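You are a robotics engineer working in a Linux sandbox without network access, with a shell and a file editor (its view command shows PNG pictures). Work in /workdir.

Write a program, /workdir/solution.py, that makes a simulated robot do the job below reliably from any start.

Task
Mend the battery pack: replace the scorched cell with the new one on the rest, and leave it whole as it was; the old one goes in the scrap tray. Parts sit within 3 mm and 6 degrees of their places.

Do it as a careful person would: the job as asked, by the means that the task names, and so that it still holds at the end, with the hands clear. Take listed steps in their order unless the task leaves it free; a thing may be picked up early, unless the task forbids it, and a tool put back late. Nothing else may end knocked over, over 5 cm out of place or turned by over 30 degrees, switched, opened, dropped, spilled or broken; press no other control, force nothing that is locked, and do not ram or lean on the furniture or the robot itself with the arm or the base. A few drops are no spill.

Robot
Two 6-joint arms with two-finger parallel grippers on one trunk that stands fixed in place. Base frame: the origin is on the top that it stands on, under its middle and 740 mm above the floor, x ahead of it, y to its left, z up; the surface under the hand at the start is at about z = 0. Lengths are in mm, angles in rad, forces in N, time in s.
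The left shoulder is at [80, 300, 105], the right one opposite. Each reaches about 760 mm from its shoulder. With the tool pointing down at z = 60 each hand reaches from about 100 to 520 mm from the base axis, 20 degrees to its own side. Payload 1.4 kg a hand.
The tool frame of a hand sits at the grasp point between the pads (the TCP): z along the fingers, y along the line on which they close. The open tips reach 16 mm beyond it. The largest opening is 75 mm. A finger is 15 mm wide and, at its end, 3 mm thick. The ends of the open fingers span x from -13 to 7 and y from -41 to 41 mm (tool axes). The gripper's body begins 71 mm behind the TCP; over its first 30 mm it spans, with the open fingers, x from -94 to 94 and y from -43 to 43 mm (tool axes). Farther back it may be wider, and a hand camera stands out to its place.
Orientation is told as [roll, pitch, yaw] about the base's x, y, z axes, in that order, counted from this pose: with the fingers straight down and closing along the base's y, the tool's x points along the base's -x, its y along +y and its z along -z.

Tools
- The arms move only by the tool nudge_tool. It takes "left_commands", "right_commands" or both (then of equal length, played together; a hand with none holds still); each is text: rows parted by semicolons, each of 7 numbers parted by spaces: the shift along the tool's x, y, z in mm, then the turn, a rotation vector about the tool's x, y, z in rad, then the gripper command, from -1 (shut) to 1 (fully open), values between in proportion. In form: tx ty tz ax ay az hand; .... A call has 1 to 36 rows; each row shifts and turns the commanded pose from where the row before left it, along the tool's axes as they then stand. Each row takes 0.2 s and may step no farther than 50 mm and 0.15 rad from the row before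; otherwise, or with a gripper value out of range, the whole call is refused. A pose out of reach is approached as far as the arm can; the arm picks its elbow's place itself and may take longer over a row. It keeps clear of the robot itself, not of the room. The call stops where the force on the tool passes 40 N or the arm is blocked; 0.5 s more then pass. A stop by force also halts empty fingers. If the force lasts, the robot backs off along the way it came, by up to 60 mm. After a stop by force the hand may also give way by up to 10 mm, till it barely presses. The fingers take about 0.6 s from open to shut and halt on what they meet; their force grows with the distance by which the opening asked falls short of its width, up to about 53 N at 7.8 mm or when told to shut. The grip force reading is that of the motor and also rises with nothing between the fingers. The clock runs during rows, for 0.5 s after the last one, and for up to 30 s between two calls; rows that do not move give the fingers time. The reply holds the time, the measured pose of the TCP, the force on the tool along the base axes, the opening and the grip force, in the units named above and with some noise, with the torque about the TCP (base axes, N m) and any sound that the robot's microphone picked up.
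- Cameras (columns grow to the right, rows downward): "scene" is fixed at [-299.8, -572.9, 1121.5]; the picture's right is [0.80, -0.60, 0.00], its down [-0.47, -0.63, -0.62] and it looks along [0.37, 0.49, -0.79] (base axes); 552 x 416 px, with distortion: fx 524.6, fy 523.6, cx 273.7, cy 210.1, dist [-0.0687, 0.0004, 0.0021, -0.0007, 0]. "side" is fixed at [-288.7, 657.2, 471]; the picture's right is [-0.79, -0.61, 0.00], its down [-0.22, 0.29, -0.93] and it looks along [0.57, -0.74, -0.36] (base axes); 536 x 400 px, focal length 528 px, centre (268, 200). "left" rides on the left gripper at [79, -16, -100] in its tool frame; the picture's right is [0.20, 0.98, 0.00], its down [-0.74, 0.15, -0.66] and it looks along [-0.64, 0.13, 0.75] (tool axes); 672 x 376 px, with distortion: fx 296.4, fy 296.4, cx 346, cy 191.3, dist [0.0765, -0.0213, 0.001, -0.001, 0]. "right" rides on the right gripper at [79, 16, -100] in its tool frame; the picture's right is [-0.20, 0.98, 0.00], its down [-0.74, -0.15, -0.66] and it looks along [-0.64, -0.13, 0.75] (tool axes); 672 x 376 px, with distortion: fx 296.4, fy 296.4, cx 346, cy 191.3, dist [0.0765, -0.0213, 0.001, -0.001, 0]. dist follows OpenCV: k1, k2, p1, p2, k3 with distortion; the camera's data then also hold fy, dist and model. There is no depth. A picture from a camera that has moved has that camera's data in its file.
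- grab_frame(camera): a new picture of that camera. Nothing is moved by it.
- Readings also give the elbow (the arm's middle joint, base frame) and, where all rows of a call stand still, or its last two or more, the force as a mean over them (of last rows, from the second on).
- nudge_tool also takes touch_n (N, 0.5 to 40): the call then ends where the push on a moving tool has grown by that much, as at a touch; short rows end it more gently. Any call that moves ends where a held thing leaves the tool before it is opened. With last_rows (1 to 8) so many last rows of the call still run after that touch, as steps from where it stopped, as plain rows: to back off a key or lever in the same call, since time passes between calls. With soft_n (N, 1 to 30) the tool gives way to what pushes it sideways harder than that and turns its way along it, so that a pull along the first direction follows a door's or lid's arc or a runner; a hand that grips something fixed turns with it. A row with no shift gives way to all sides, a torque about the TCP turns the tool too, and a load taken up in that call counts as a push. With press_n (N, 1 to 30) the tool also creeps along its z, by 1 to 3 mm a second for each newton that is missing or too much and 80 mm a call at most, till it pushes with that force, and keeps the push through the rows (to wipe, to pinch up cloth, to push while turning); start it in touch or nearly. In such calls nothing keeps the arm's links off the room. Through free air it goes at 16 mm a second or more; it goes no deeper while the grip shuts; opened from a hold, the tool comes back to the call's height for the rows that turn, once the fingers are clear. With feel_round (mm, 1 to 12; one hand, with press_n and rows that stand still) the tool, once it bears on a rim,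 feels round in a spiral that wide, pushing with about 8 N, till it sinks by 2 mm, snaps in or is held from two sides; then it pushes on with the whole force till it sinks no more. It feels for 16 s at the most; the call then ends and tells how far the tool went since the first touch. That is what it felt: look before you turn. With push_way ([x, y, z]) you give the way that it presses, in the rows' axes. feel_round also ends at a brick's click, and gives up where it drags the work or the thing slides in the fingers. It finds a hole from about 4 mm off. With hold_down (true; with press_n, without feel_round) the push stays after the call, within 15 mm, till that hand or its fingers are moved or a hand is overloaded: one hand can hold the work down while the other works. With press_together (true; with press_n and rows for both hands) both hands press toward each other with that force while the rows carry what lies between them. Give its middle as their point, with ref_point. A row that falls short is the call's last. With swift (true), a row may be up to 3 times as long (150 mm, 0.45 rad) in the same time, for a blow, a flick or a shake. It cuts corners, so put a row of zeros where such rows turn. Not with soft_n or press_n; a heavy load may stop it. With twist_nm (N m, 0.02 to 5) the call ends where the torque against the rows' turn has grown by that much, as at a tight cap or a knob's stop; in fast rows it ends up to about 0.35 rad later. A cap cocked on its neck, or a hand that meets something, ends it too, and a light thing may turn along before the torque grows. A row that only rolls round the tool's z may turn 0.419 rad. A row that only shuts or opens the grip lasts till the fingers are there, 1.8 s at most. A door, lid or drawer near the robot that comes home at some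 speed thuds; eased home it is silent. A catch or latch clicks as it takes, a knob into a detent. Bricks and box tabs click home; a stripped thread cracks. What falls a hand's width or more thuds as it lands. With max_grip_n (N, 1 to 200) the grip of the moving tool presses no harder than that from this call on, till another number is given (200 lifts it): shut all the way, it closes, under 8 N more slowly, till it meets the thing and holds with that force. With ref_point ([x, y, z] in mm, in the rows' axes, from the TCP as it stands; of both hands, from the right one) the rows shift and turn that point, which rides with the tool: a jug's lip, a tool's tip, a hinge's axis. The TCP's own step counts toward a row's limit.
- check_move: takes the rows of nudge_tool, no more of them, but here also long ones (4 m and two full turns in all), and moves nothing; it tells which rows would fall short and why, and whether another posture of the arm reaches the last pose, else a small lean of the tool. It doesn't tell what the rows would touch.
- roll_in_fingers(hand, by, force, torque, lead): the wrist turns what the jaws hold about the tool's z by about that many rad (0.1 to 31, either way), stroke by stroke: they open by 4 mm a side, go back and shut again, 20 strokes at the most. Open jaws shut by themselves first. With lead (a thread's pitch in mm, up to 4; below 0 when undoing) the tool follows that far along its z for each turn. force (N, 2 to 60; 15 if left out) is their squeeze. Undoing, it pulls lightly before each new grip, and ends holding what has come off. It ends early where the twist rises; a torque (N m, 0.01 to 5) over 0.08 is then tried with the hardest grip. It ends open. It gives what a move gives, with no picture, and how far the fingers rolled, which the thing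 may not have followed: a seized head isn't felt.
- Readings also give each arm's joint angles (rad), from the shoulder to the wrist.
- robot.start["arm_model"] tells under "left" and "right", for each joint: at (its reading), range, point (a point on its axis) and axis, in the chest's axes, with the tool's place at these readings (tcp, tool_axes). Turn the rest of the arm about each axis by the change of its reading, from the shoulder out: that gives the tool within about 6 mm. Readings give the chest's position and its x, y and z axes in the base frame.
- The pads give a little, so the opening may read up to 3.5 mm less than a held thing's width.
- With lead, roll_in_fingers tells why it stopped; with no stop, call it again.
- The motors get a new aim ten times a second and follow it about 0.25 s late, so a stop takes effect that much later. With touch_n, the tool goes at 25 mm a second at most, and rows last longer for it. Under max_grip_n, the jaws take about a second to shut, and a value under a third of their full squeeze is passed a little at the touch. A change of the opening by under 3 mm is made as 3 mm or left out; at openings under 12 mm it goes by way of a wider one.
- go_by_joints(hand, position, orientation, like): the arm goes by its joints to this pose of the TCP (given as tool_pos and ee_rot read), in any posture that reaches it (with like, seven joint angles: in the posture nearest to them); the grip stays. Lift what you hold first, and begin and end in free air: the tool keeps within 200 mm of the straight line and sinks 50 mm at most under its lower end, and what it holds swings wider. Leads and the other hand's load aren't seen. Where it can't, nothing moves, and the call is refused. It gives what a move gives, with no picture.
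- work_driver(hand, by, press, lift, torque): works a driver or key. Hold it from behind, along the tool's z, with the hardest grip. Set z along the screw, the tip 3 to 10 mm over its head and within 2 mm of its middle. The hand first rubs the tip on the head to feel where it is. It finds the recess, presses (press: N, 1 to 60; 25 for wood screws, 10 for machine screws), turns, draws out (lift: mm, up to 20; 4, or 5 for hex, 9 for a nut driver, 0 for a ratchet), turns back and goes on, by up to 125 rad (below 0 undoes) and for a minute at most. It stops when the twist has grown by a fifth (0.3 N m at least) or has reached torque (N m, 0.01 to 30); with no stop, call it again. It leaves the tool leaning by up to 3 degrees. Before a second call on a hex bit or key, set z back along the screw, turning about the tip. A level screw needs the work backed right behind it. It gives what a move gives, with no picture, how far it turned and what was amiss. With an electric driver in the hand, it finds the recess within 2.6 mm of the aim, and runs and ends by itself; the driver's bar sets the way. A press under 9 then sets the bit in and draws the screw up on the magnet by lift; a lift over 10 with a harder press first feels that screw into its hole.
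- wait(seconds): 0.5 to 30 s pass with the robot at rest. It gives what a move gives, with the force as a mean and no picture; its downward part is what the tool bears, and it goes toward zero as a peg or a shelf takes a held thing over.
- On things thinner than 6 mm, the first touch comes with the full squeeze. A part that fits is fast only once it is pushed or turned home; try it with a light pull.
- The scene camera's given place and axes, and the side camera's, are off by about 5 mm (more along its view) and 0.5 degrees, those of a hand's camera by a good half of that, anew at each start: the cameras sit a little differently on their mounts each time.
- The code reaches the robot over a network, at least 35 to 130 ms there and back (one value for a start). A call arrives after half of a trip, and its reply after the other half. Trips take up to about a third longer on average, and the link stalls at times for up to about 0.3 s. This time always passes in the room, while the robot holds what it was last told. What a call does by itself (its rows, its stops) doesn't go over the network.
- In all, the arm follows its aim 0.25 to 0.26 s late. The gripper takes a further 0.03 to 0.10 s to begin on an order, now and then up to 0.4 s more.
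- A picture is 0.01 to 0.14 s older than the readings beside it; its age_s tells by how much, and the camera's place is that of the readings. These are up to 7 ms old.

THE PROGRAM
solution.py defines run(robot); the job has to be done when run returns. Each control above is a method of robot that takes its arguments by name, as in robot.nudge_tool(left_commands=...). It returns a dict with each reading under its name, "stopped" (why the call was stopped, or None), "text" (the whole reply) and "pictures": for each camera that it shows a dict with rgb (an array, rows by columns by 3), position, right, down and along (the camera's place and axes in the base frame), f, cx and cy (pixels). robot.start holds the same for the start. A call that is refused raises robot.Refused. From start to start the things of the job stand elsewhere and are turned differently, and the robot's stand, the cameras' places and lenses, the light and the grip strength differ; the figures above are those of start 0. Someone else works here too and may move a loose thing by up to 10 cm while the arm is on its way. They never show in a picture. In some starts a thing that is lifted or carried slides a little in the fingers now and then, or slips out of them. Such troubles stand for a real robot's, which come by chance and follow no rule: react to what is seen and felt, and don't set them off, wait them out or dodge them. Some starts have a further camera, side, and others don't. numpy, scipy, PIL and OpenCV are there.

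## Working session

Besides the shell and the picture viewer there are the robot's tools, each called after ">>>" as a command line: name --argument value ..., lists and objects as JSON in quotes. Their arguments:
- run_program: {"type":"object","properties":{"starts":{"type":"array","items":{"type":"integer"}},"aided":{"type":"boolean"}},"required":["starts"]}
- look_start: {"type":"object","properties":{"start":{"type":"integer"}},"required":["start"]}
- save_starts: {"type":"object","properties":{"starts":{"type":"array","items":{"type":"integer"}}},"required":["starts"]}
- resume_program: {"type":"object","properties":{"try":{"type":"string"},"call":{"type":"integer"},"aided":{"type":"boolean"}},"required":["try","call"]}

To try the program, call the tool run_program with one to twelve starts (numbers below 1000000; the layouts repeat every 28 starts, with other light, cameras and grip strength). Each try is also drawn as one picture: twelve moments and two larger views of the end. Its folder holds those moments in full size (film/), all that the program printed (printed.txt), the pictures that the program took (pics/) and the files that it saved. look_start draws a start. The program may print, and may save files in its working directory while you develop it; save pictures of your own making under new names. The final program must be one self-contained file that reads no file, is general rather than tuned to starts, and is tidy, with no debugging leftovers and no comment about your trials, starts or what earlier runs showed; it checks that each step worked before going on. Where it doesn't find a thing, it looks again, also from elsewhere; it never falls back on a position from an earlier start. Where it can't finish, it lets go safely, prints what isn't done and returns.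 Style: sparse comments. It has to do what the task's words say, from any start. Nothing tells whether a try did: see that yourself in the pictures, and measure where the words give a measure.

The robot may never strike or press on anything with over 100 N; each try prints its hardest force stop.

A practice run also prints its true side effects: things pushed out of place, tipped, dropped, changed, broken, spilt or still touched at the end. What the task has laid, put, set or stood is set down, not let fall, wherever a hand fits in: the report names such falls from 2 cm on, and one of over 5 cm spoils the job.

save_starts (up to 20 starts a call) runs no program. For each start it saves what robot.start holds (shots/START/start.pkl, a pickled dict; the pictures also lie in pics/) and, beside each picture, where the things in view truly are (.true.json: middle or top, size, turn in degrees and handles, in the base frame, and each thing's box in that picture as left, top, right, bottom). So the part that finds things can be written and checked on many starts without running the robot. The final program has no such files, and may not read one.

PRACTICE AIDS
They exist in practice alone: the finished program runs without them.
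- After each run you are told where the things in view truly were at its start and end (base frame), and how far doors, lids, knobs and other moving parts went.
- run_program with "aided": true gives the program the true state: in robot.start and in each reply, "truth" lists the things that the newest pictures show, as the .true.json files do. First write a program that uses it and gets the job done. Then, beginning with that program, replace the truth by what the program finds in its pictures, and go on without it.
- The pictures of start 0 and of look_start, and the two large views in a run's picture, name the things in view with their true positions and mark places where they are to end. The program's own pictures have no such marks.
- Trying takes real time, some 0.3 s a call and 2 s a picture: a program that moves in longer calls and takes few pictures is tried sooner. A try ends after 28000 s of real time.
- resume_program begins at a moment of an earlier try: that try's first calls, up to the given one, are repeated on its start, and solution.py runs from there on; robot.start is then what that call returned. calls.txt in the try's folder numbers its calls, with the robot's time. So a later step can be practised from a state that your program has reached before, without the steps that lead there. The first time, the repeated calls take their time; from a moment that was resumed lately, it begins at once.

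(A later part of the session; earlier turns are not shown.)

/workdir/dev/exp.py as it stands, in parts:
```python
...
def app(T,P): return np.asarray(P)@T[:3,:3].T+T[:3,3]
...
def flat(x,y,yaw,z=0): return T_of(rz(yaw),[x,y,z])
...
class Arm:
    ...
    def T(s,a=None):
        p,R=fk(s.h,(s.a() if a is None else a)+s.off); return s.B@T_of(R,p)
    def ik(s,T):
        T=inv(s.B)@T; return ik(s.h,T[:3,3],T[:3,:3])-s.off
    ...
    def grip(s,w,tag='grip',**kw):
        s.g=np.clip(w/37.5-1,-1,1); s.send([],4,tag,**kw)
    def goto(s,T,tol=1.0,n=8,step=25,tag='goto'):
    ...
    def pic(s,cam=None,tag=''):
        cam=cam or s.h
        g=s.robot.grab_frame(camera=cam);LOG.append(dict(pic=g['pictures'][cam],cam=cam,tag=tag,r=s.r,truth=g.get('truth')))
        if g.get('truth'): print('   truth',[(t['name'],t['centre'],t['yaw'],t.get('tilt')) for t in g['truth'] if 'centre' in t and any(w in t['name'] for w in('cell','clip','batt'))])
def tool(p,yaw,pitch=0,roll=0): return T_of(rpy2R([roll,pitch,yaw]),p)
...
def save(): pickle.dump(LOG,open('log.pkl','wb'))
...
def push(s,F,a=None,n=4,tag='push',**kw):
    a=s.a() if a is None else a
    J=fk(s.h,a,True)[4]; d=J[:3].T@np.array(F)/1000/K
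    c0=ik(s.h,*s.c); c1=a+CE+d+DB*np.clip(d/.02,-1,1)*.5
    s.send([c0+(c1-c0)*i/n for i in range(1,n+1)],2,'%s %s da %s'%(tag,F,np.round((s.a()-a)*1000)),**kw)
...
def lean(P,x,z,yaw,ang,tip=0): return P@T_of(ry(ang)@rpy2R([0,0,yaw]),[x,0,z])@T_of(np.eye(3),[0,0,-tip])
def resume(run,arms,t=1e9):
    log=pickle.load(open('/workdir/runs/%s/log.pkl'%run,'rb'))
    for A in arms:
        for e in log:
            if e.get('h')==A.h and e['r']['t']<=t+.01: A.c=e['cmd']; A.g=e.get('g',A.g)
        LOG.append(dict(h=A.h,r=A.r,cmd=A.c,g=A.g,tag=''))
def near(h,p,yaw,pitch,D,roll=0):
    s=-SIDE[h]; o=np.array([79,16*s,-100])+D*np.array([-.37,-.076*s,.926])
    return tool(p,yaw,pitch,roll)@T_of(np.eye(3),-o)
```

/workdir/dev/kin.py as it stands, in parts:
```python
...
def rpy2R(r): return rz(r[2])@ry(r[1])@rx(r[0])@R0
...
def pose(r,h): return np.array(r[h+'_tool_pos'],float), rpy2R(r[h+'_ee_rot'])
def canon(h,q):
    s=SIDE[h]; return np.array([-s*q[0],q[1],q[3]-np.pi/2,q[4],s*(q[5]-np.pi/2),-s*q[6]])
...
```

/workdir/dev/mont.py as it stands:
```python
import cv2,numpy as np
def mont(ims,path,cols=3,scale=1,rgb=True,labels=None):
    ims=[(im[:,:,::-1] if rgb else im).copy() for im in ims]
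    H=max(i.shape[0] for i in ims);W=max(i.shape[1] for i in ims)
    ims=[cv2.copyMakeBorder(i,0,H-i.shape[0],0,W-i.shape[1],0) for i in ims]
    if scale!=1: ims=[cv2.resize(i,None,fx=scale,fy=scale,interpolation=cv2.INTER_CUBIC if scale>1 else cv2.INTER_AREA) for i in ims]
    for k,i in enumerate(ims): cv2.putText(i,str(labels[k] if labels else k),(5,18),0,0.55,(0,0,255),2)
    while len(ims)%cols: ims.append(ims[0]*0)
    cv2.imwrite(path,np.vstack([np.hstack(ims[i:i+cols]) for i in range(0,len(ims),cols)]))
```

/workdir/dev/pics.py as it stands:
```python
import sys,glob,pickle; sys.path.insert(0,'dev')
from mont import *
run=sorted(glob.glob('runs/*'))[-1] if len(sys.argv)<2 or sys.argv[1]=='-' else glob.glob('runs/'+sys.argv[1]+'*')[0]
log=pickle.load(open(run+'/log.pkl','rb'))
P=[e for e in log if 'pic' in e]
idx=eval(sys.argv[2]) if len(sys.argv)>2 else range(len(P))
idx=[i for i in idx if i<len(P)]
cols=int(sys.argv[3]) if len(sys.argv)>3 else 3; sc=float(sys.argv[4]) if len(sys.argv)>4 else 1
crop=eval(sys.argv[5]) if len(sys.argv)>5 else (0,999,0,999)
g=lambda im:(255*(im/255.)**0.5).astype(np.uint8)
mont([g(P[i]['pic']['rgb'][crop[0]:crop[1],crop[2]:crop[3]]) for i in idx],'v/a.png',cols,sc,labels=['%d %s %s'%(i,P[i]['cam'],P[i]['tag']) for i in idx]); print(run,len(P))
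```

View /workdir/v/a.png

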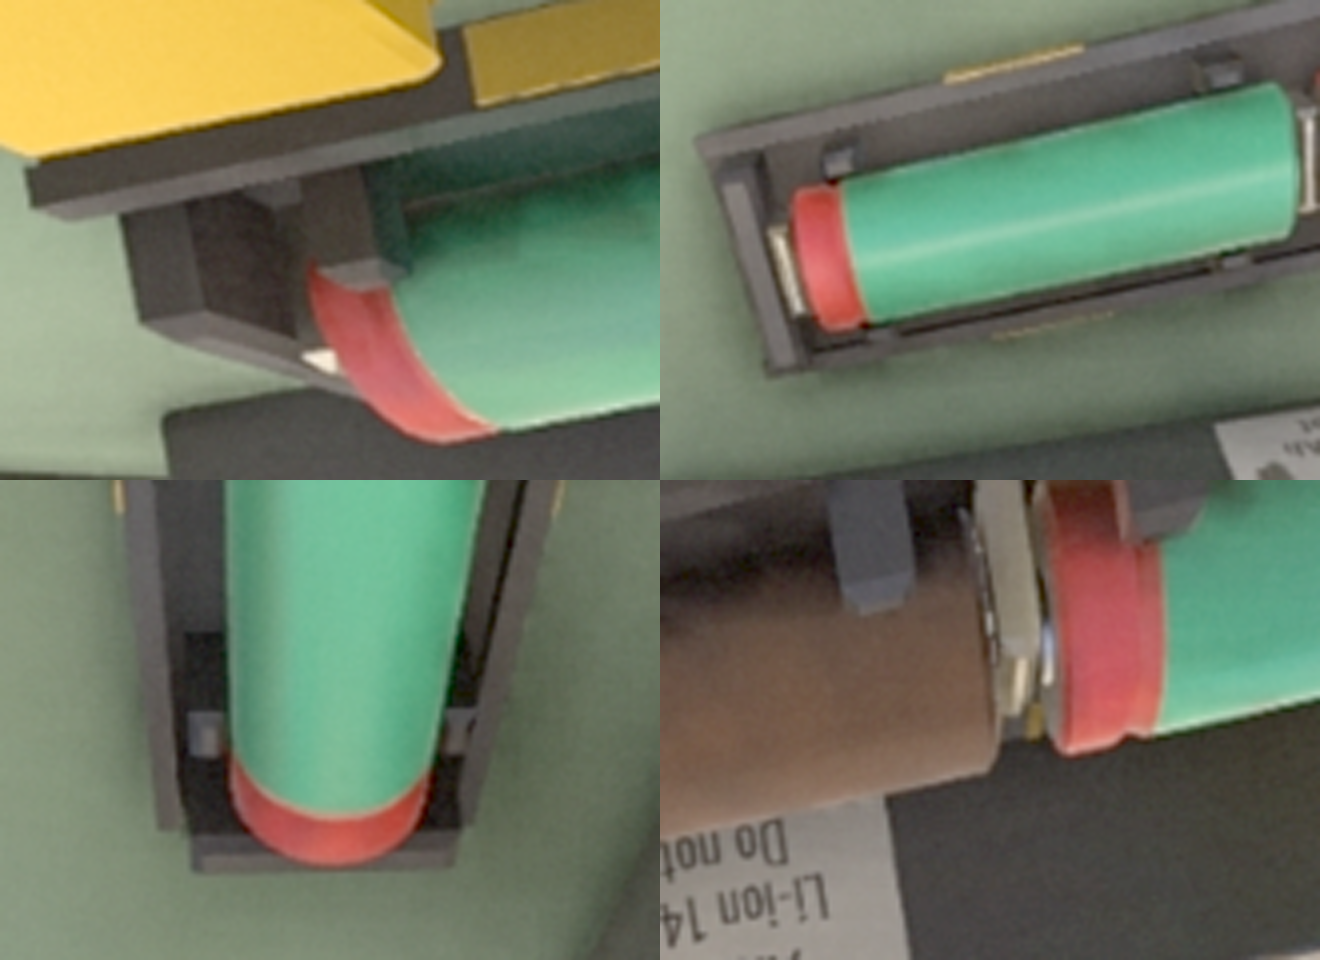

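```bash
cd /workdir; cat > dev/e6.py <<'E'
def run(robot):
    L,R=Arm(robot,'left'),Arm(robot,'right')
    resume('012_start1',(L,R))
    P=flat(217.5,-21,np.radians(-32.9)); d=np.radians
    try:
        Q=flat(289,-6,d(-34))
        L.goto(tool([230,130,130],d(-110)),n=0)
        for p,yaw,pit,D in [([-120,10,25],-124,-.5,135),([-125,10,25],-100,-.5,135),([-20,10,25],-124,-.5,135)]:
            L.goto(near('left',app(Q,p),d(yaw),pit,D),n=0);L.pic()
        L.goto(tool([200,230,130],0),n=0)
        R.goto(lean(P,34.5,70,0,0),2);R.grip(30)
        R.goto(lean(P,34.5,45,0,0),1,step=10,n=4);R.pic()
        R.goto(lean(P,34.5,24,0,0),1.5,step=6,n=2)
        R.grip(0);R.pic()
        a=R.a()
        for f in (4,7,10): R.push([0,0,f],a,2)
        R.pic()
    finally: save()
E
cat dev/kin.py dev/exp.py dev/e6.py > solution.py; tail -1 runs/012_start1/calls.txt
python3 - <<'E'
exec(open('solution.py').read())
d=np.radians;Q=flat(289,-6,d(-34))
for p,yaw,pit,D in [([-120,10,25],-124,-.5,135),([-125,10,25],-100,-.5,135),([-20,10,25],-124,-.5,135)]:
    h='left';T=near(h,app(Q,p),d(yaw),pit,D); print(h,T[:3,3],app(T,[0,0,16]),app(T,[79,-16,-100]),np.degrees(ik(h,T[:3,3],T[:3,:3])))
E
```

```text
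117 176.8 s nudge_tool
left [192.3  55.   60.9] [188.   48.6  46.8] [244.6 161.2 110.8] [-53.6  -3.1  32.5  50.2 -26.8  67.9]
left [194.3  57.9  60.9] [192.9  50.3  46.8] [198.9 176.2 110.8] [-55.   -9.4  38.9  39.4 -19.8  41.3]
left [275.2  -0.9  60.9] [270.9  -7.3  46.8] [327.5 105.2 110.8] [-48.2  18.    8.3  56.  -27.7  73.9]
```

>>> resume_program --try "runs/012_start1" --call 117 --aided true

```text
start 1: the program ran to its end; ended at 209 s after 21 calls; force stops 0; side effects: pack burnt is still touched; picture: runs/013_start1/film.png
truly, at the start (base frame, mm): battery shell middle [221.0, -15.0, 8.0], turned -35.0 degrees; cell middle [72.0, 129.0, 9.0], turned 25.0 degrees; battery lid middle [217.0, -20.0, 15.0], turned -35.0 degrees; lid clip middle [132.0, 39.0, 15.0], turned -35.0 degrees; lid clip middle [303.0, -79.0, 15.0], turned -35.0 degrees; scrap tray top [286.0, -288.0, 4.0], turned -125.0 degrees; scrap tray middle [286.0, -288.0, 14.0], turned -125.0 degrees; rest middle [270.0, 260.0, 7.0], turned -90.0 degrees; leaflet middle [523.0, -34.0, 133.0], turned -89.0 degrees; orange keycap middle [231.0, 522.0, 12.0], turned -90.0 degrees; switch plate middle [350.0, 580.0, 16.0], turned -90.0 degrees; thumb nut middle [290.0, 580.0, 12.0], turned 0.0 degrees; keycap board middle [265.0, 580.0, 7.0], turned -90.0 degrees; red keycap middle [173.0, 522.0, 12.0], turned -90.0 degrees; purple keycap middle [231.0, 580.0, 12.0], turned -90.0 degrees; blue keycap middle [173.0, 580.0, 12.0], turned -90.0 degrees
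truly, at the end (base frame, mm): battery shell middle [222.0, -14.0, 13.0], turned -33.0 degrees; cell middle [131.0, 37.0, 17.0], turned -33.0 degrees; cell middle [189.0, -1.0, 17.0], turned -33.0 degrees; cell middle [72.0, 129.0, 9.0], turned 25.0 degrees; cell middle [305.0, -76.0, 17.0], turned -33.0 degrees; battery lid middle [289.0, -6.0, 17.0], turned -34.0 degrees; lid clip middle [283.0, 151.0, 13.0], turned -47.0 degrees; lid clip middle [262.0, -135.0, 13.0], turned -35.0 degrees; scorched cell middle [247.0, -38.0, 17.0], turned -33.0 degrees; scrap tray top [286.0, -288.0, 4.0], turned -125.0 degrees; rest middle [270.0, 260.0, 7.0], turned -90.0 degrees; scrap tray middle [286.0, -288.0, 14.0], turned -125.0 degrees; leaflet middle [524.0, -34.0, 133.0], turned -89.0 degrees; red keycap middle [173.0, 522.0, 12.0], turned -90.0 degrees; orange keycap middle [231.0, 522.0, 12.0], turned -90.0 degrees; blue keycap middle [173.0, 580.0, 12.0], turned -90.0 degrees
83.0, 151.0, 13.0], -47.0, 0), ('lid clip', [262.0, -135.0, 13.0], -35.0, 0), ('scorched cell', [246.0, -40.0, 12.0], -33.0, 0)]
15 left goto t 193.2 None tcp [203.4 231.1 132. ] cmd-read [-3.8  2.3  2.9] F [0.1, -2.0, -0.3] w 75.1 0.1 []
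17 right goto it0 t 195.8 None tcp [247.1 -40.5  69.3] cmd-read [ 2.4 10.1  0.5] F [-2.3, -3.9, -1.4] w 75.1 0.1 []
18 right grip t 197.4 None tcp [248.  -39.3  70.2] cmd-read [ 1.5  8.9 -0.3] F [-2.5, -2.0, -0.1] w 30.6 0.0 []
22 right goto it2 t 200.8 None tcp [247.  -40.1  44.4] cmd-read [-4.7  0.2  4.6] F [2.4, 2.4, 0.5] w 30.6 0.0 []
   truth [('battery shell', [221.0, -16.0, 8.0], -33.0, 0), ('cell', [131.0, 35.0, 12.0], -33.0, 0), ('cell', [189.0, -2.0, 12.0], -33.0, 0), ('cell', [72.0, 129.0, 9.0], 25.0, 0), ('cell', [304.0, -77.0, 12.0], -33.0, 0), ('battery lid', [289.0, -6.0, 17.0], -34.0, 90), ('lid clip', [283.0, 151.0, 13.0], -47.0, 0), ('lid clip', [262.0, -135.0, 13.0], -35.0, 0), ('scorched cell', [246.0, -40.0, 12.0], -33.0, 0)]
25 right goto it0 t 202.5 None tcp [247.1 -40.1  23.6] cmd-read [-3.  -0.6 -7.2] F [-0.7, 0.7, 2.1] w 30.6 0.2 []
26 right grip t 204.1 None tcp [247.2 -40.   23.5] cmd-read [-3.2 -0.9 -7. ] F [0.3, -0.4, 4.7] w 16.7 58.4 []
   truth [('battery shell', [221.0, -16.0, 8.0], -33.0, 0), ('cell', [131.0, 35.0, 12.0], -33.0, 0), ('cell', [188.0, -3.0, 12.0], -33.0, 0), ('cell', [72.0, 129.0, 9.0], 25.0, 0), ('cell', [304.0, -78.0, 12.0], -33.0, 0), ('battery lid', [289.0, -6.0, 17.0], -34.0, 90), ('lid clip', [283.0, 151.0, 13.0], -47.0, 0), ('lid clip', [262.0, -135.0, 13.0], -35.0, 0), ('scorched cell', [246.0, -40.0, 12.0], -33.0, 0)]
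28 right push [0, 0, 4] da [0. 0. 0. 0. 0. 0.] t 205.6 None tcp [246.7 -39.8  24.3] cmd-read [-0.   5.3 12.2] F [0.7, 0.9, -3.9] w 16.7 58.8 []
29 right push [0, 0, 7] da [-0. -2.  1.  1.  3. -0.] t 207.0 None tcp [246.7 -39.7  25.3] cmd-read [-0.6  8.2 18.8] F [1.1, -0.2, -5.2] w 16.7 59.1 []
30 right push [0, 0, 10] da [-0. -3. -2.  5.  4. -0.] t 208.4 None tcp [247.  -38.3  29.4] cmd-read [-1.5  9.1 20.7] F [1.5, 0.9, -5.4] w 16.7 58.9 []
   truth [('battery shell', [222.0, -14.0, 13.0], -33.0, 1), ('cell', [131.0, 37.0, 17.0], -33.0, 1), ('cell', [189.0, -1.0, 17.0], -33.0, 1), ('cell', [72.0, 129.0, 9.0], 25.0, 0), ('cell', [305.0, -76.0, 17.0], -33.0, 1), ('battery lid', [289.0, -6.0, 17.0], -34.0, 90), ('lid clip', [283.0, 151.0, 13.0], -47.0, 0), ('lid clip', [262.0, -135.0, 13.0], -35.0, 0), ('scorched cell', [247.0, -38.0, 17.0], -33.0, 0)]
```

```bash
cd /workdir; grep -v truth runs/013_start1/printed.txt | cut -c1-200 | tail -8;  python3 dev/pics.py - "[0,1,2,3,4,5]" 2 1 "(0,260,0,672)"
```

```text
17 right goto it0 t 195.8 None tcp [247.1 -40.5  69.3] cmd-read [ 2.4 10.1  0.5] F [-2.3, -3.9, -1.4] w 75.1 0.1 []
18 right grip t 197.4 None tcp [248.  -39.3  70.2] cmd-read [ 1.5  8.9 -0.3] F [-2.5, -2.0, -0.1] w 30.6 0.0 []
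22 right goto it2 t 200.8 None tcp [247.  -40.1  44.4] cmd-read [-4.7  0.2  4.6] F [2.4, 2.4, 0.5] w 30.6 0.0 []
25 right goto it0 t 202.5 None tcp [247.1 -40.1  23.6] cmd-read [-3.  -0.6 -7.2] F [-0.7, 0.7, 2.1] w 30.6 0.2 []
26 right grip t 204.1 None tcp [247.2 -40.   23.5] cmd-read [-3.2 -0.9 -7. ] F [0.3, -0.4, 4.7] w 16.7 58.4 []
28 right push [0, 0, 4] da [0. 0. 0. 0. 0. 0.] t 205.6 None tcp [246.7 -39.8  24.3] cmd-read [-0.   5.3 12.2] F [0.7, 0.9, -3.9] w 16.7 58.8 []
29 right push [0, 0, 7] da [-0. -2.  1.  1.  3. -0.] t 207.0 None tcp [246.7 -39.7  25.3] cmd-read [-0.6  8.2 18.8] F [1.1, -0.2, -5.2] w 16.7 59.1 []
30 right push [0, 0, 10] da [-0. -3. -2.  5.  4. -0.] t 208.4 None tcp [247.  -38.3  29.4] cmd-read [-1.5  9.1 20.7] F [1.5, 0.9, -5.4] w 16.7 58.9 []
runs/013_start1 6
```

View /workdir/v/a.png

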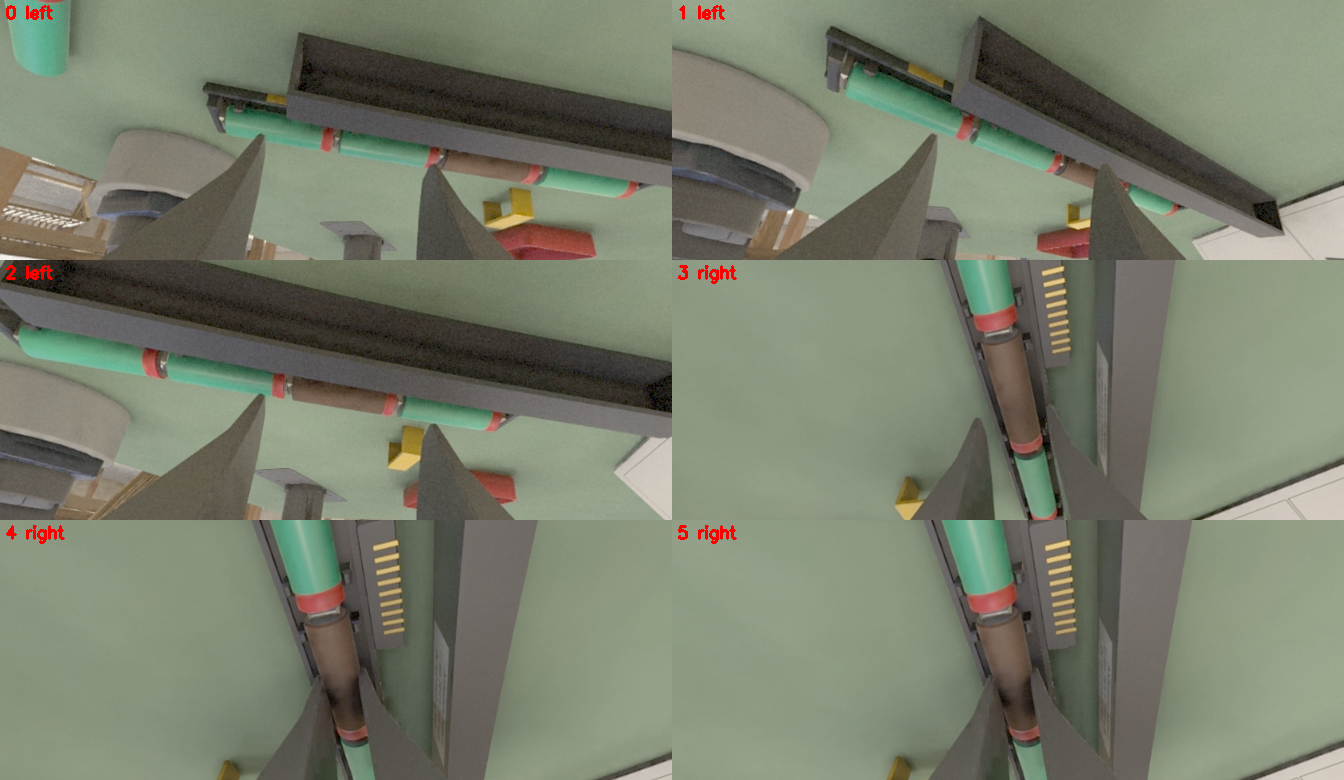

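```bash
cd /workdir; grep " 197.4" runs/013_start1/calls.txt; cat > dev/e7.py <<'E'
def unload(A):
    a=A.a(); A.push([0,0,-10],a); A.push([0,0,0],a)
def pull(R,L):
    a=R.a(); z0=R.T()[2,3]
    for f in range(6,36,2):
        R.push([0,0,f],a,2); L.r=R.r
        if R.T()[2,3]>z0+8 or 'heard' in R.r['text']: break
def run(robot):
    L,R=Arm(robot,'left'),Arm(robot,'right')
    resume('013_start1',(L,R),197.4)
    P=flat(217.5,-21,np.radians(-32.9)); d=np.radians
    try:
        R.goto(lean(P,36,32,0,.3,16),1,step=10,n=4)
        R.goto(lean(P,36,9,0,.3,16),1.5,step=6,n=2)
        R.grip(0);R.pic()
        L.grip(0)
        L.goto(lean(P,-60,70,-np.pi/2,-.5,16),3)
        L.goto(lean(P,-25,24,-np.pi/2,-.5,16),1.5,step=10,n=3)
        L.pic()
        a=L.a()
        for f in (15,30): L.push([0,0,-f],a)
        pull(R,L)
        R.pic();L.pic()
        R.goto(lean(P,36,45,0,.3,16),step=10,n=0)
        unload(L)
        L.goto(lean(P,-60,70,-np.pi/2,-.5,16),n=0)
        L.goto(tool([200,230,130],0),n=0);L.grip(75)
        R.pic()
        R.goto(tool([286,-288,70],d(-35),.3),n=0)
        R.goto(tool([286,-288,28],d(-35),.3),n=2,step=10);R.grip(35)
        R.goto(tool([286,-288,90],d(-35),.3),n=0);R.grip(75);R.pic()
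        for p,yaw,pit,D in [([34,0,12],57,.1,165),([34,0,12],57,-.4,130),([34,0,12],-33,0,160)]:
            R.goto(near('right',app(P,p),d(yaw),pit,D),n=0);R.pic()
    finally: save()
E
cat dev/kin.py dev/exp.py dev/e7.py > solution.py
```

```text
127 197.4 s nudge_tool
```

>>> resume_program --try "runs/013_start1" --call 127

```text
start 1: the program ran to its end; ended at 267 s after 46 calls; force stops 0; side effects: none; picture: runs/014_start1/film.png
truly, at the start (base frame, mm): battery shell middle [221.0, -15.0, 8.0], turned -35.0 degrees; cell middle [72.0, 129.0, 9.0], turned 25.0 degrees; battery lid middle [217.0, -20.0, 15.0], turned -35.0 degrees; lid clip middle [132.0, 39.0, 15.0], turned -35.0 degrees; lid clip middle [303.0, -79.0, 15.0], turned -35.0 degrees; scrap tray top [286.0, -288.0, 4.0], turned -125.0 degrees; scrap tray middle [286.0, -288.0, 14.0], turned -125.0 degrees; rest middle [270.0, 260.0, 7.0], turned -90.0 degrees; leaflet middle [523.0, -34.0, 133.0], turned -89.0 degrees; orange keycap middle [231.0, 522.0, 12.0], turned -90.0 degrees; switch plate middle [350.0, 580.0, 16.0], turned -90.0 degrees; thumb nut middle [290.0, 580.0, 12.0], turned 0.0 degrees; keycap board middle [265.0, 580.0, 7.0], turned -90.0 degrees; red keycap middle [173.0, 522.0, 12.0], turned -90.0 degrees; purple keycap middle [231.0, 580.0, 12.0], turned -90.0 degrees; blue keycap middle [173.0, 580.0, 12.0], turned -90.0 degrees
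truly, at the end (base frame, mm): battery shell middle [221.0, -15.0, 8.0], turned -33.0 degrees; cell middle [130.0, 36.0, 12.0], turned -33.0 degrees; cell middle [188.0, -2.0, 12.0], turned -33.0 degrees; cell middle [72.0, 129.0, 9.0], turned 25.0 degrees; cell middle [304.0, -77.0, 12.0], turned -33.0 degrees; battery lid middle [289.0, -6.0, 17.0], turned -34.0 degrees; lid clip middle [262.0, -135.0, 13.0], turned -35.0 degrees; scorched cell middle [283.0, -282.0, 13.0], turned -35.0 degrees; scrap tray top [286.0, -288.0, 4.0], turned -125.0 degrees; rest middle [270.0, 260.0, 7.0], turned -90.0 degrees; scrap tray middle [286.0, -288.0, 14.0], turned -125.0 degrees; leaflet middle [524.0, -34.0, 133.0], turned -89.0 degrees; orange keycap middle [231.0, 522.0, 12.0], turned -90.0 degrees; red keycap middle [173.0, 522.0, 12.0], turned -90.0 degrees; purple keycap middle [231.0, 580.0, 12.0], turned -90.0 degrees; blue keycap middle [173.0, 580.0, 12.0], turned -90.0 degrees
 [249.2 -42.5  26. ] cmd-read [-4.3  8.7 25.5] F [0.9, -0.1, -9.9] w 16.7 58.8 []
25 right push [0, 0, 10] da [ 1. -0. -0.  6.  9. -1.] t 224.6 None tcp [249.4 -42.6  26.1] cmd-read [-6.1 10.5 30.4] F [0.4, 0.8, -10.5] w 16.7 58.9 []
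26 right push [0, 0, 12] da [-0. -1. -0.  6. 10. -1.] t 226.0 None tcp [249.2 -42.3  26.4] cmd-read [-7.5 11.9 35.2] F [-0.3, 0.3, -10.3] w 16.7 59.4 []
27 right push [0, 0, 14] da [ 1. -0. -2.  8. 10. -2.] t 227.4 None tcp [248.9 -42.4  27.1] cmd-read [-9.2 13.4 39.9] F [1.8, 1.4, -10.8] w 16.7 58.9 []
28 right push [0, 0, 16] da [ 1. -2. -2. 10. 12. -3.] t 228.8 None tcp [248.2 -42.4  29. ] cmd-read [-10.4  14.7  42.8] F [1.7, -0.3, -11.4] w 16.7 58.6 []
29 right push [0, 0, 18] da [ 0. -6. -3. 15. 16. -3.] t 230.2 None tcp [238.3 -32.8  60.2] cmd-read [-3.1  6.1 17.2] F [0.2, -0.8, -3.1] w 16.7 58.2 []
33 right goto t 231.8 None tcp [252.1 -42.3  60.5] cmd-read [ 2.3 -2.5 -1.6] F [-4.2, -2.3, -1.8] w 16.7 59.3 []
34 left push [0, 0, -10] da [0. 0. 0. 0. 0. 0.] t 233.6 None tcp [184.2  -2.1  33.5] cmd-read [-18.   31.3 -34.1] F [0.7, -2.9, 4.2] w 0.0 43.2 []
35 left push [0, 0, 0] da [ -5.  -8.  -1. -10.  17.   5.] t 235.4 None tcp [189.6 -13.3  49.8] cmd-read [ -7.2  13.2 -19.2] F [1.0, -1.9, -1.3] w 0.0 43.0 []
37 left goto t 237.1 None tcp [161.9   0.5 107.6] cmd-read [ -2.6  13.3 -12.7] F [1.3, -0.5, -3.6] w 0.0 43.3 []
39 left goto t 242.7 None tcp [205.8 218.  131.2] cmd-read [-6.   9.8 -1. ] F [-3.0, -1.3, -3.2] w 0.0 43.4 []
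40 left grip t 244.9 None tcp [205.4 217.8 131.2] cmd-read [-5.6  9.9 -1. ] F [-1.4, 0.2, -3.0] w 74.8 0.0 []
43 right goto t 247.8 None tcp [ 287.2 -286.8   68.1] cmd-read [-0.6 -5.9  2.1] F [-4.2, 0.5, -0.7] w 16.7 58.9 []
47 right goto it1 t 251.6 None tcp [ 286.  -287.5   27.8] cmd-read [ 1.2 -5.5  0.3] F [-4.2, 1.7, -1.0] w 16.7 59.2 []
48 right grip t 253.2 None tcp [ 286.5 -287.6   28. ] cmd-read [ 0.9 -5.3  0.2] F [-4.0, 1.2, -1.6] w 34.7 0.0 []
50 right goto t 254.6 None tcp [ 288.  -287.4   87.1] cmd-read [-0.5 -0.1 11.5] F [0.8, 0.6, -2.1] w 34.7 0.1 []
51 right grip t 256.1 None tcp [ 287.7 -287.7   87.4] cmd-read [-0.2  0.2 11.2] F [0.9, 0.7, -2.0] w 74.8 0.0 []
54 right goto t 260.4 None tcp [259.9 -21.3  64.3] cmd-read [ 3.1 -0.8 -1.8] F [-2.8, -4.8, -1.7] w 74.8 0.0 []
57 right goto t 262.5 None tcp [259.5 -27.2  40.6] cmd-read [2.7 2.3 5.5] F [1.6, 4.2, 0.4] w 74.8 0.0 []
60 right goto t 267.0 None tcp [260.9 -52.7  61.4] cmd-read [0.1 1.6 1.5] F [-5.1, -3.5, -1.9] w 74.8 0.1 []
```

```bash
cd /workdir; grep -v truth runs/014_start1/printed.txt | cut -c1-200 | head -22;  python3 dev/pics.py - "[1,2,4,6,7,8]" 2 1 "(0,260,0,672)"
```

```text
5 right goto it1 t 200.0 None tcp [251.7 -43.1  47.6] cmd-read [-0.4  0.9 -0.7] F [1.8, 0.7, 1.6] w 30.6 0.0 []
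7 right goto it0 t 201.6 None tcp [251.  -43.   25.1] cmd-read [-1.6 -0.9 -7.7] F [0.3, 0.0, 1.3] w 30.6 0.1 []
8 right grip t 203.2 None tcp [251.3 -43.   24.8] cmd-read [-2.  -1.1 -7.5] F [1.1, 0.7, 4.2] w 16.7 59.2 []
10 left grip t 205.1 None tcp [202.6 231.7 132.3] cmd-read [-3.   1.8  2.7] F [0.4, -0.7, -0.4] w 0.0 42.8 []
15 left goto it3 t 213.6 None tcp [162.   17.2  83.7] cmd-read [ 2.  -7.5  2.7] F [0.5, 4.9, -0.9] w 0.0 42.9 []
19 left goto it2 t 217.5 None tcp [189.5  -3.   39.4] cmd-read [ 0.9 -6.5 -1.2] F [-0.9, 2.9, -0.2] w 0.0 43.1 []
21 left push [0, 0, -15] da [0. 0. 0. 0. 0. 0.] t 219.4 None tcp [183.3  -1.1  30.9] cmd-read [-18.2  39.6 -34.9] F [-0.2, -4.1, 13.5] w 0.0 43.3 []
22 left push [0, 0, -30] da [ -4.  13.   7.   2. -32.  -5.] t 220.4 None tcp [182.7   0.6  29. ] cmd-read [-41.   80.4 -60.3] F [-0.7, -3.9, 17.3] w 0.0 43.2 ["left hand out of reach, approached as fa
23 right push [0, 0, 6] da [0. 0. 0. 0. 0. 0.] t 221.8 None tcp [249.4 -42.4  25.8] cmd-read [-3.   6.7 20.4] F [1.6, 1.2, -7.7] w 16.7 59.1 []
24 right push [0, 0, 8] da [ 1. -0. -0.  5.  9. -1.] t 223.2 None tcp [249.2 -42.5  26. ] cmd-read [-4.3  8.7 25.5] F [0.9, -0.1, -9.9] w 16.7 58.8 []
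25 right push [0, 0, 10] da [ 1. -0. -0.  6.  9. -1.] t 224.6 None tcp [249.4 -42.6  26.1] cmd-read [-6.1 10.5 30.4] F [0.4, 0.8, -10.5] w 16.7 58.9 []
26 right push [0, 0, 12] da [-0. -1. -0.  6. 10. -1.] t 226.0 None tcp [249.2 -42.3  26.4] cmd-read [-7.5 11.9 35.2] F [-0.3, 0.3, -10.3] w 16.7 59.4 []
27 right push [0, 0, 14] da [ 1. -0. -2.  8. 10. -2.] t 227.4 None tcp [248.9 -42.4  27.1] cmd-read [-9.2 13.4 39.9] F [1.8, 1.4, -10.8] w 16.7 58.9 []
28 right push [0, 0, 16] da [ 1. -2. -2. 10. 12. -3.] t 228.8 None tcp [248.2 -42.4  29. ] cmd-read [-10.4  14.7  42.8] F [1.7, -0.3, -11.4] w 16.7 58.6 []
29 right push [0, 0, 18] da [ 0. -6. -3. 15. 16. -3.] t 230.2 None tcp [238.3 -32.8  60.2] cmd-read [-3.1  6.1 17.2] F [0.2, -0.8, -3.1] w 16.7 58.2 []
33 right goto t 231.8 None tcp [252.1 -42.3  60.5] cmd-read [ 2.3 -2.5 -1.6] F [-4.2, -2.3, -1.8] w 16.7 59.3 []
34 left push [0, 0, -10] da [0. 0. 0. 0. 0. 0.] t 233.6 None tcp [184.2  -2.1  33.5] cmd-read [-18.   31.3 -34.1] F [0.7, -2.9, 4.2] w 0.0 43.2 []
35 left push [0, 0, 0] da [ -5.  -8.  -1. -10.  17.   5.] t 235.4 None tcp [189.6 -13.3  49.8] cmd-read [ -7.2  13.2 -19.2] F [1.0, -1.9, -1.3] w 0.0 43.0 []
37 left goto t 237.1 None tcp [161.9   0.5 107.6] cmd-read [ -2.6  13.3 -12.7] F [1.3, -0.5, -3.6] w 0.0 43.3 []
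39 left goto t 242.7 None tcp [205.8 218.  131.2] cmd-read [-6.   9.8 -1. ] F [-3.0, -1.3, -3.2] w 0.0 43.4 []
40 left grip t 244.9 None tcp [205.4 217.8 131.2] cmd-read [-5.6  9.9 -1. ] F [-1.4, 0.2, -3.0] w 74.8 0.0 []
43 right goto t 247.8 None tcp [ 287.2 -286.8   68.1] cmd-read [-0.6 -5.9  2.1] F [-4.2, 0.5, -0.7] w 16.7 58.9 []
runs/014_start1 9
```

View /workdir/v/a.png

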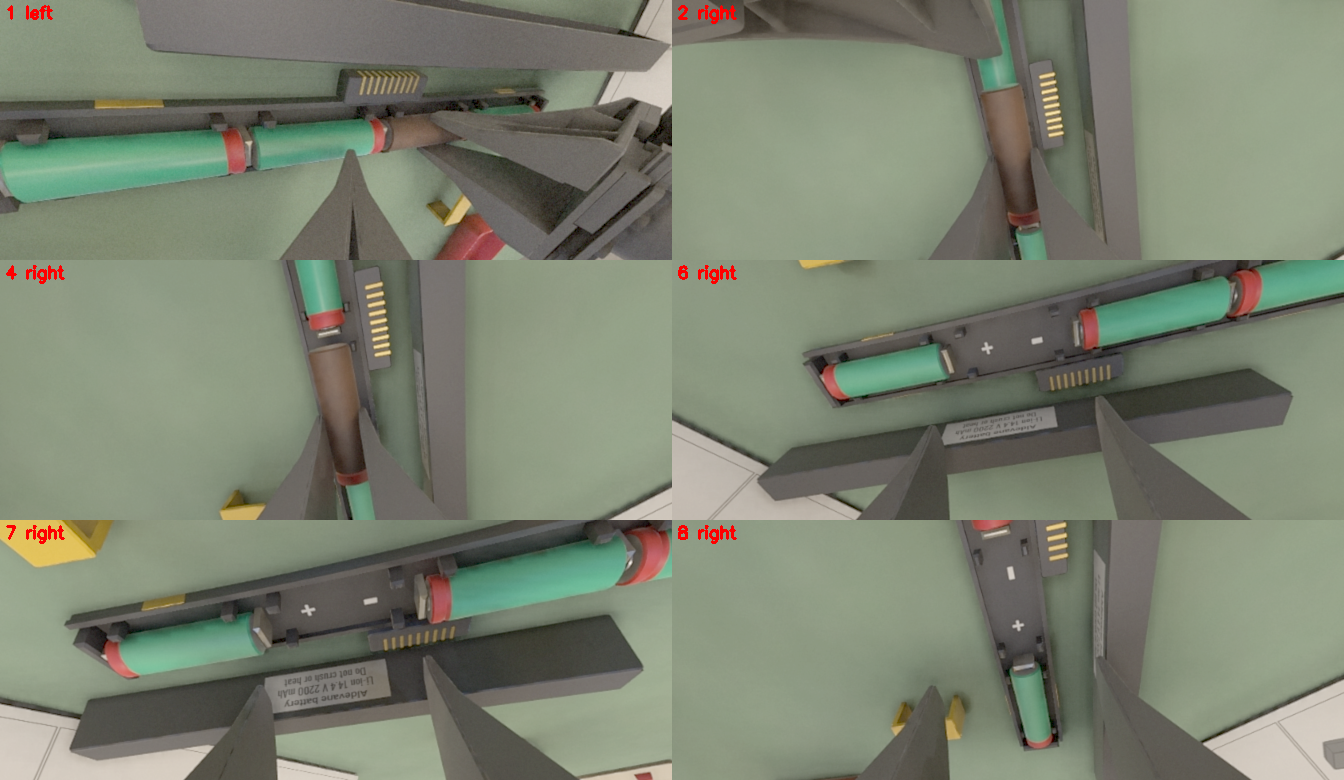

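```bash
cd /workdir; grep "out of reach" runs/014_start1/printed.txt | cut -c150-500; tail -1 runs/014_start1/calls.txt; python3 - <<'E'
import pickle,sys; sys.path.insert(0,'dev')
from kin import *
log=pickle.load(open('runs/014_start1/log.pkl','rb'))
for e in log[19:23]:
    if 'cmd' in e: print(e['tag'],np.degrees(ik(e['h'],*e['cmd'])).round(1),np.degrees(canon(e['h'],e['r'][e['h']+'_joint angles'])).round(1),e['cmd'][0].round(1))
print(log[21]['r']['text'])
E
```

```text
0.0 43.2 ["left hand out of reach, approached as far as the arm can: row 2 (row 2: the arm would meet the robot's body; short by 12.0 mm and 0.052 rad)"]
173 267.1 s grab_frame
push [0, 0, -15] da [0. 0. 0. 0. 0. 0.] [-83.6   7.7  38.4  33.7  12.2  33.9] [-83.8   4.9  35.3  29.1  17.2  35.7] [149.2  35.1  -2.7]
push [0, 0, -30] da [ -4.  13.   7.   2. -32.  -5.] [-83.6  10.9  41.4  38.    5.9  32.1] [-83.8   4.9  35.7  29.   17.1  35.7] [125.6  77.5 -29.8]
push [0, 0, 6] da [0. 0. 0. 0. 0. 0.] [36.7 22.  11.9 65.4 19.3 67.2] [36.8 24.1 13.  63.3 16.3 67.3] [247.8 -43.6  51. ]
t: 220.4
left_tool_pos: [166.6, -2.9, 30.5]
left_ee_rot: [0.445, -0.124, -2.059]
left_force: [-0.7, -3.9, 17.3]
left_wrist_torque: [0.02, -0.11, 0.01]
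left_gripper_width: 0.0
left_grasp_force: 43.2
left_joint angles: [1.463, 0.086, 0.0, 2.194, 0.506, 1.869, -0.623]
left_elbow: [65.0, 258.1, 368.1]
left hand out of reach, approached as far as the arm can: row 2 (row 2: the arm would meet the robot's body; short by 12.0 mm and 0.052 rad)
right_tool_pos: [252.4, -50.3, 29.5]
right_ee_rot: [-0.063, 0.326, -0.571]
right_force: [1.2, 0.2, 5.0]
right_wrist_torque: [-0.14, -0.08, -0.01]
right_gripper_width: 16.7
right_grasp_force: 59.5
right_joint angles: [0.641, 0.422, 0.0, 1.798, 1.1, 1.29, 1.176]
right_elbow: [163.1, -223.0, 346.1]
left joints allow a turn about the tool's z of: [0.0, -2.094]
chest position: [-0.0, 0.1, 105.1]
chest axes: [[1.0, 0.0, 0.0001], [0.0, 1.0, 0.0], [-0.0001, 0.0, 1.0]]
```

```bash
cd /workdir; cat > dev/e8.py <<'E'
def run(robot):
    L,R=Arm(robot,'left'),Arm(robot,'right')
    resume('014_start1',(L,R))
    p,Rr=L.c; L.c=(pose(L.r,'left')[0]+[0,0,0],pose(L.r,'left')[1])
    P=flat(217,-20.5,np.radians(-33)); d=np.radians
    try:
        R.goto(tool([300,-200,130],0),n=0)
        r=robot.check_move(left_commands='0 0 0 0 0 0 1'); print(r['text'])
        r=robot.nudge_tool(left_commands='0 0 5 0 0 0 1',touch_n=20); print(r['text'])
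        r=robot.nudge_tool(left_commands='0 0 0 0 0 0 1;0 0 0 0 0 0 1'); print(r['text'])
        r=robot.go_by_joints(hand='left',position=[220,220,130],orientation=[0,0,0]); print(r['text'])
        L.r=r; L.c=(np.array([220,220,130.]),rpy2R([0,0,0]))
        C=flat(72,129,d(25))
        L.goto(lean(C,0,70,0,0.2),n=0);L.grip(40);L.pic()
        L.goto(lean(C,0,35,0,0.2,16),n=3,step=10)
        L.goto(lean(C,0,5,0,0.2,16),2,n=2,step=6);L.grip(0);L.pic()
        L.goto(lean(C,0,70,0,0.2),n=0,step=10);L.pic()
        L.goto(lean(P,34.5,70,0,0.2),n=0);L.pic()
        L.goto(lean(P,34.5,30,0,0.2,16),.5,n=6);L.pic()
    finally: save()
E
cat dev/kin.py dev/exp.py dev/e8.py > solution.py; python3 - <<'E'
exec(open('solution.py').read())
d=np.radians;C=flat(72,129,d(25));P=flat(217,-20.5,np.radians(-33))
for T in (lean(C,0,70,0,0.2),lean(C,0,5,0,0.2,16),lean(P,34.5,30,0,0.2,16)):
    h='left'; print(h,T[:3,3],app(T,[79,-16,-100]),np.degrees(ik(h,T[:3,3],T[:3,:3])))
E
```

```text
left [ 72. 129.  70.] [ 26.6  90.2 183.7] [-59.7 -23.5  48.4  66.1 -11.4 -84.6]
left [ 74.9 130.3  20.7] [ 29.5  91.5 134.4] [-58.6 -19.1  57.6  52.8 -11.4 -83.5]
left [248.6 -41.   45.7] [191.6 -23.1 159.4] [-56.6  49.1 -34.2  85.6  -4.6 -23.2]
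```

>>> resume_program --try "runs/014_start1" --call 173 --aided true

```text
start 1: the program ran to its end; ended at 293 s after 24 calls; force stops 0; side effects: pack cell2 is still touched; picture: runs/015_start1/film.png
truly, at the start (base frame, mm): battery shell middle [221.0, -15.0, 8.0], turned -35.0 degrees; cell middle [72.0, 129.0, 9.0], turned 25.0 degrees; battery lid middle [217.0, -20.0, 15.0], turned -35.0 degrees; lid clip middle [132.0, 39.0, 15.0], turned -35.0 degrees; lid clip middle [303.0, -79.0, 15.0], turned -35.0 degrees; scrap tray top [286.0, -288.0, 4.0], turned -125.0 degrees; scrap tray middle [286.0, -288.0, 14.0], turned -125.0 degrees; rest middle [270.0, 260.0, 7.0], turned -90.0 degrees; leaflet middle [523.0, -34.0, 133.0], turned -89.0 degrees; orange keycap middle [231.0, 522.0, 12.0], turned -90.0 degrees; switch plate middle [350.0, 580.0, 16.0], turned -90.0 degrees; thumb nut middle [290.0, 580.0, 12.0], turned 0.0 degrees; keycap board middle [265.0, 580.0, 7.0], turned -90.0 degrees; red keycap middle [173.0, 522.0, 12.0], turned -90.0 degrees; purple keycap middle [231.0, 580.0, 12.0], turned -90.0 degrees; blue keycap middle [173.0, 580.0, 12.0], turned -90.0 degrees
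truly, at the end (base frame, mm): battery shell middle [221.0, -15.0, 8.0], turned -33.0 degrees; cell middle [130.0, 36.0, 12.0], turned -33.0 degrees; cell middle [188.0, -2.0, 12.0], turned -33.0 degrees; cell middle [219.0, -12.0, 46.0], turned -25.0 degrees; cell middle [304.0, -77.0, 12.0], turned -33.0 degrees; battery lid middle [289.0, -6.0, 17.0], turned -34.0 degrees; lid clip middle [283.0, 151.0, 13.0], turned -47.0 degrees; lid clip middle [262.0, -135.0, 13.0], turned -35.0 degrees; scorched cell middle [283.0, -282.0, 13.0], turned -35.0 degrees; scrap tray top [286.0, -288.0, 4.0], turned -125.0 degrees; scrap tray middle [286.0, -288.0, 14.0], turned -125.0 degrees; leaflet middle [524.0, -34.0, 133.0], turned -89.0 degrees; rest middle [270.0, 260.0, 7.0], turned -90.0 degrees
.0, -2.0, 12.0], -33.0, 0), ('cell', [72.0, 130.0, 9.0], 25.0, 4), ('cell', [304.0, -77.0, 12.0], -33.0, 0), ('battery lid', [289.0, -6.0, 17.0], -34.0, 90), ('lid clip', [262.0, -135.0, 13.0], -35.0, 0), ('scorched cell', [283.0, -282.0, 13.0], -35.0, 17)]
16 left goto t 283.1 None tcp [ 70.8 129.4  69.3] cmd-read [ 1.7 -2.3  8.1] F [1.6, -0.3, -3.8] w 16.7 59.2 []
   truth [('battery shell', [221.0, -15.0, 8.0], -33.0, 0), ('cell', [130.0, 36.0, 12.0], -33.0, 0), ('cell', [188.0, -2.0, 12.0], -33.0, 0), ('cell', [70.0, 129.0, 58.0], 26.0, 4), ('cell', [304.0, -77.0, 12.0], -33.0, 0), ('battery lid', [289.0, -6.0, 17.0], -34.0, 90), ('lid clip', [283.0, 151.0, 13.0], -47.0, 0), ('lid clip', [262.0, -135.0, 13.0], -35.0, 0), ('scorched cell', [283.0, -282.0, 13.0], -35.0, 17)]
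18 left  t 285.7 None tcp [225.4 -21.8  70.8] cmd-read [ 21.2 -15.8  -3.6] F [-4.4, 4.8, -1.1] w 16.7 59.1 ['left hand out of reach, approached as far as the arm can: row 10 (row 10: the arm would meet the other arm; short by 6.0 mm and 0.017 rad)']
19 left goto t 285.7 None tcp [225.4 -21.8  70.8] cmd-read [ 21.2 -15.8  -3.6] F [-4.4, 4.8, -1.1] w 16.7 59.1 ['left hand out of reach, approached as far as the arm can: row 10 (row 10: the arm would meet the other arm; short by 6.0 mm and 0.017 rad)']
   truth [('battery shell', [221.0, -15.0, 8.0], -33.0, 0), ('cell', [130.0, 36.0, 12.0], -33.0, 0), ('cell', [188.0, -2.0, 12.0], -33.0, 0), ('cell', [225.0, -22.0, 61.0], -25.0, 4), ('cell', [304.0, -77.0, 12.0], -33.0, 0), ('battery lid', [289.0, -6.0, 17.0], -34.0, 90), ('lid clip', [283.0, 151.0, 13.0], -47.0, 0), ('lid clip', [262.0, -135.0, 13.0], -35.0, 0), ('scorched cell', [283.0, -282.0, 13.0], -35.0, 17)]
21 left  t 286.9 None tcp [220.5 -11.1  55.6] cmd-read [ 30.6 -27.1 -12.3] F [-3.7, 5.0, -0.8] w 16.7 59.4 ['left hand out of reach, approached as far as the arm can: row 2 (row 2: the arm would meet the other arm; short by 5.0 mm and 0.017 rad)']
28 left goto it5 t 292.8 None tcp [221.3 -11.3  55.8] cmd-read [ 25.7 -27.7 -14.6] F [-3.7, 4.6, -1.5] w 16.7 58.7 []
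   truth [('battery shell', [221.0, -15.0, 8.0], -33.0, 0), ('cell', [130.0, 36.0, 12.0], -33.0, 0), ('cell', [188.0, -2.0, 12.0], -33.0, 0), ('cell', [219.0, -12.0, 46.0], -25.0, 3), ('cell', [304.0, -77.0, 12.0], -33.0, 0), ('battery lid', [289.0, -6.0, 17.0], -34.0, 90), ('lid clip', [283.0, 151.0, 13.0], -47.0, 0), ('lid clip', [262.0, -135.0, 13.0], -35.0, 0), ('scorched cell', [283.0, -282.0, 13.0], -35.0, 17)]
```

```bash
cd /workdir; grep -v "truth\|^right_\|chest\|torque\|elbow\|allow" runs/015_start1/printed.txt | cut -c1-260 | head -50;  python3 dev/pics.py - "[0,1,3,4]" 2 1 "(0,260,0,672)"
```

```text
4 right goto t 269.3 None tcp [ 299.5 -199.4  124.7] cmd-read [ 2.1 -4.1 10.8] F [-0.5, -0.1, -2.4] w 74.8 0.1 []
every row is in reach
t: 270.2
left_tool_pos: [204.0, 208.8, 139.1]
left_ee_rot: [-0.197, -0.094, 0.107]
left_force: [0.1, -1.6, 0.8]
left_gripper_width: 74.8
left_grasp_force: 0.1
left_joint angles: [0.319, -0.408, 0.0, 2.096, 1.288, 1.431, 0.428]
t: 271.2
left_tool_pos: [204.0, 208.8, 139.0]
left_ee_rot: [-0.197, -0.094, 0.107]
left_force: [-0.2, -0.4, 0.9]
left_mean force: [-0.22, -0.94, 0.92]
left_gripper_width: 74.8
left_grasp_force: 0.1
left_joint angles: [0.319, -0.408, 0.0, 2.096, 1.288, 1.431, 0.428]
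t: 272.1
left_tool_pos: [220.5, 215.0, 126.3]
left_ee_rot: [-0.04, -0.003, 0.028]
left_force: [-3.1, 1.8, -2.1]
left_gripper_width: 74.8
left_grasp_force: 0.1
left_joint angles: [0.361, -0.213, 0.0, 2.011, 1.326, 1.536, 0.391]
6 left goto t 274.7 None tcp [ 71.6 129.7  71.4] cmd-read [-2.6 -2.5 -0.5] F [2.2, -1.2, 1.8] w 74.8 0.0 []
7 left grip t 276.3 None tcp [ 70.4 128.2  71.4] cmd-read [-1.5 -1.2 -0.7] F [2.1, -1.8, 1.5] w 39.8 0.1 []
10 left goto it0 t 277.8 None tcp [ 74.2 130.4  50.4] cmd-read [ 1.7  2.1 -6.1] F [-1.4, -0.8, 3.1] w 39.8 0.1 []
12 left goto it0 t 279.6 None tcp [ 73.2 131.1  20.2] cmd-read [ 0.9  1.5 -5.1] F [-0.8, -0.1, 2.3] w 39.8 0.1 []
13 left grip t 281.2 None tcp [ 73.7 130.3  20.2] cmd-read [ 0.3  2.2 -5.2] F [1.5, 1.1, 5.5] w 16.7 59.2 []
16 left goto t 283.1 None tcp [ 70.8 129.4  69.3] cmd-read [ 1.7 -2.3  8.1] F [1.6, -0.3, -3.8] w 16.7 59.2 []
18 left  t 285.7 None tcp [225.4 -21.8  70.8] cmd-read [ 21.2 -15.8  -3.6] F [-4.4, 4.8, -1.1] w 16.7 59.1 ['left hand out of reach, approached as far as the arm can: row 10 (row 10: the arm would meet the other arm; short by 6.0 mm and 0.017 rad)']
19 left goto t 285.7 None tcp [225.4 -21.8  70.8] cmd-read [ 21.2 -15.8  -3.6] F [-4.4, 4.8, -1.1] w 16.7 59.1 ['left hand out of reach, approached as far as the arm can: row 10 (row 10: the arm would meet the other arm; short by 6.0 mm and 0.017 rad)']
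21 left  t 286.9 None tcp [220.5 -11.1  55.6] cmd-read [ 30.6 -27.1 -12.3] F [-3.7, 5.0, -0.8] w 16.7 59.4 ['left hand out of reach, approached as far as the arm can: row 2 (row 2: the arm would meet the other arm; short by 5.0 mm and 0.017 rad)']
28 left goto it5 t 292.8 None tcp [221.3 -11.3  55.8] cmd-read [ 25.7 -27.7 -14.6] F [-3.7, 4.6, -1.5] w 16.7 58.7 []
runs/015_start1 5
```

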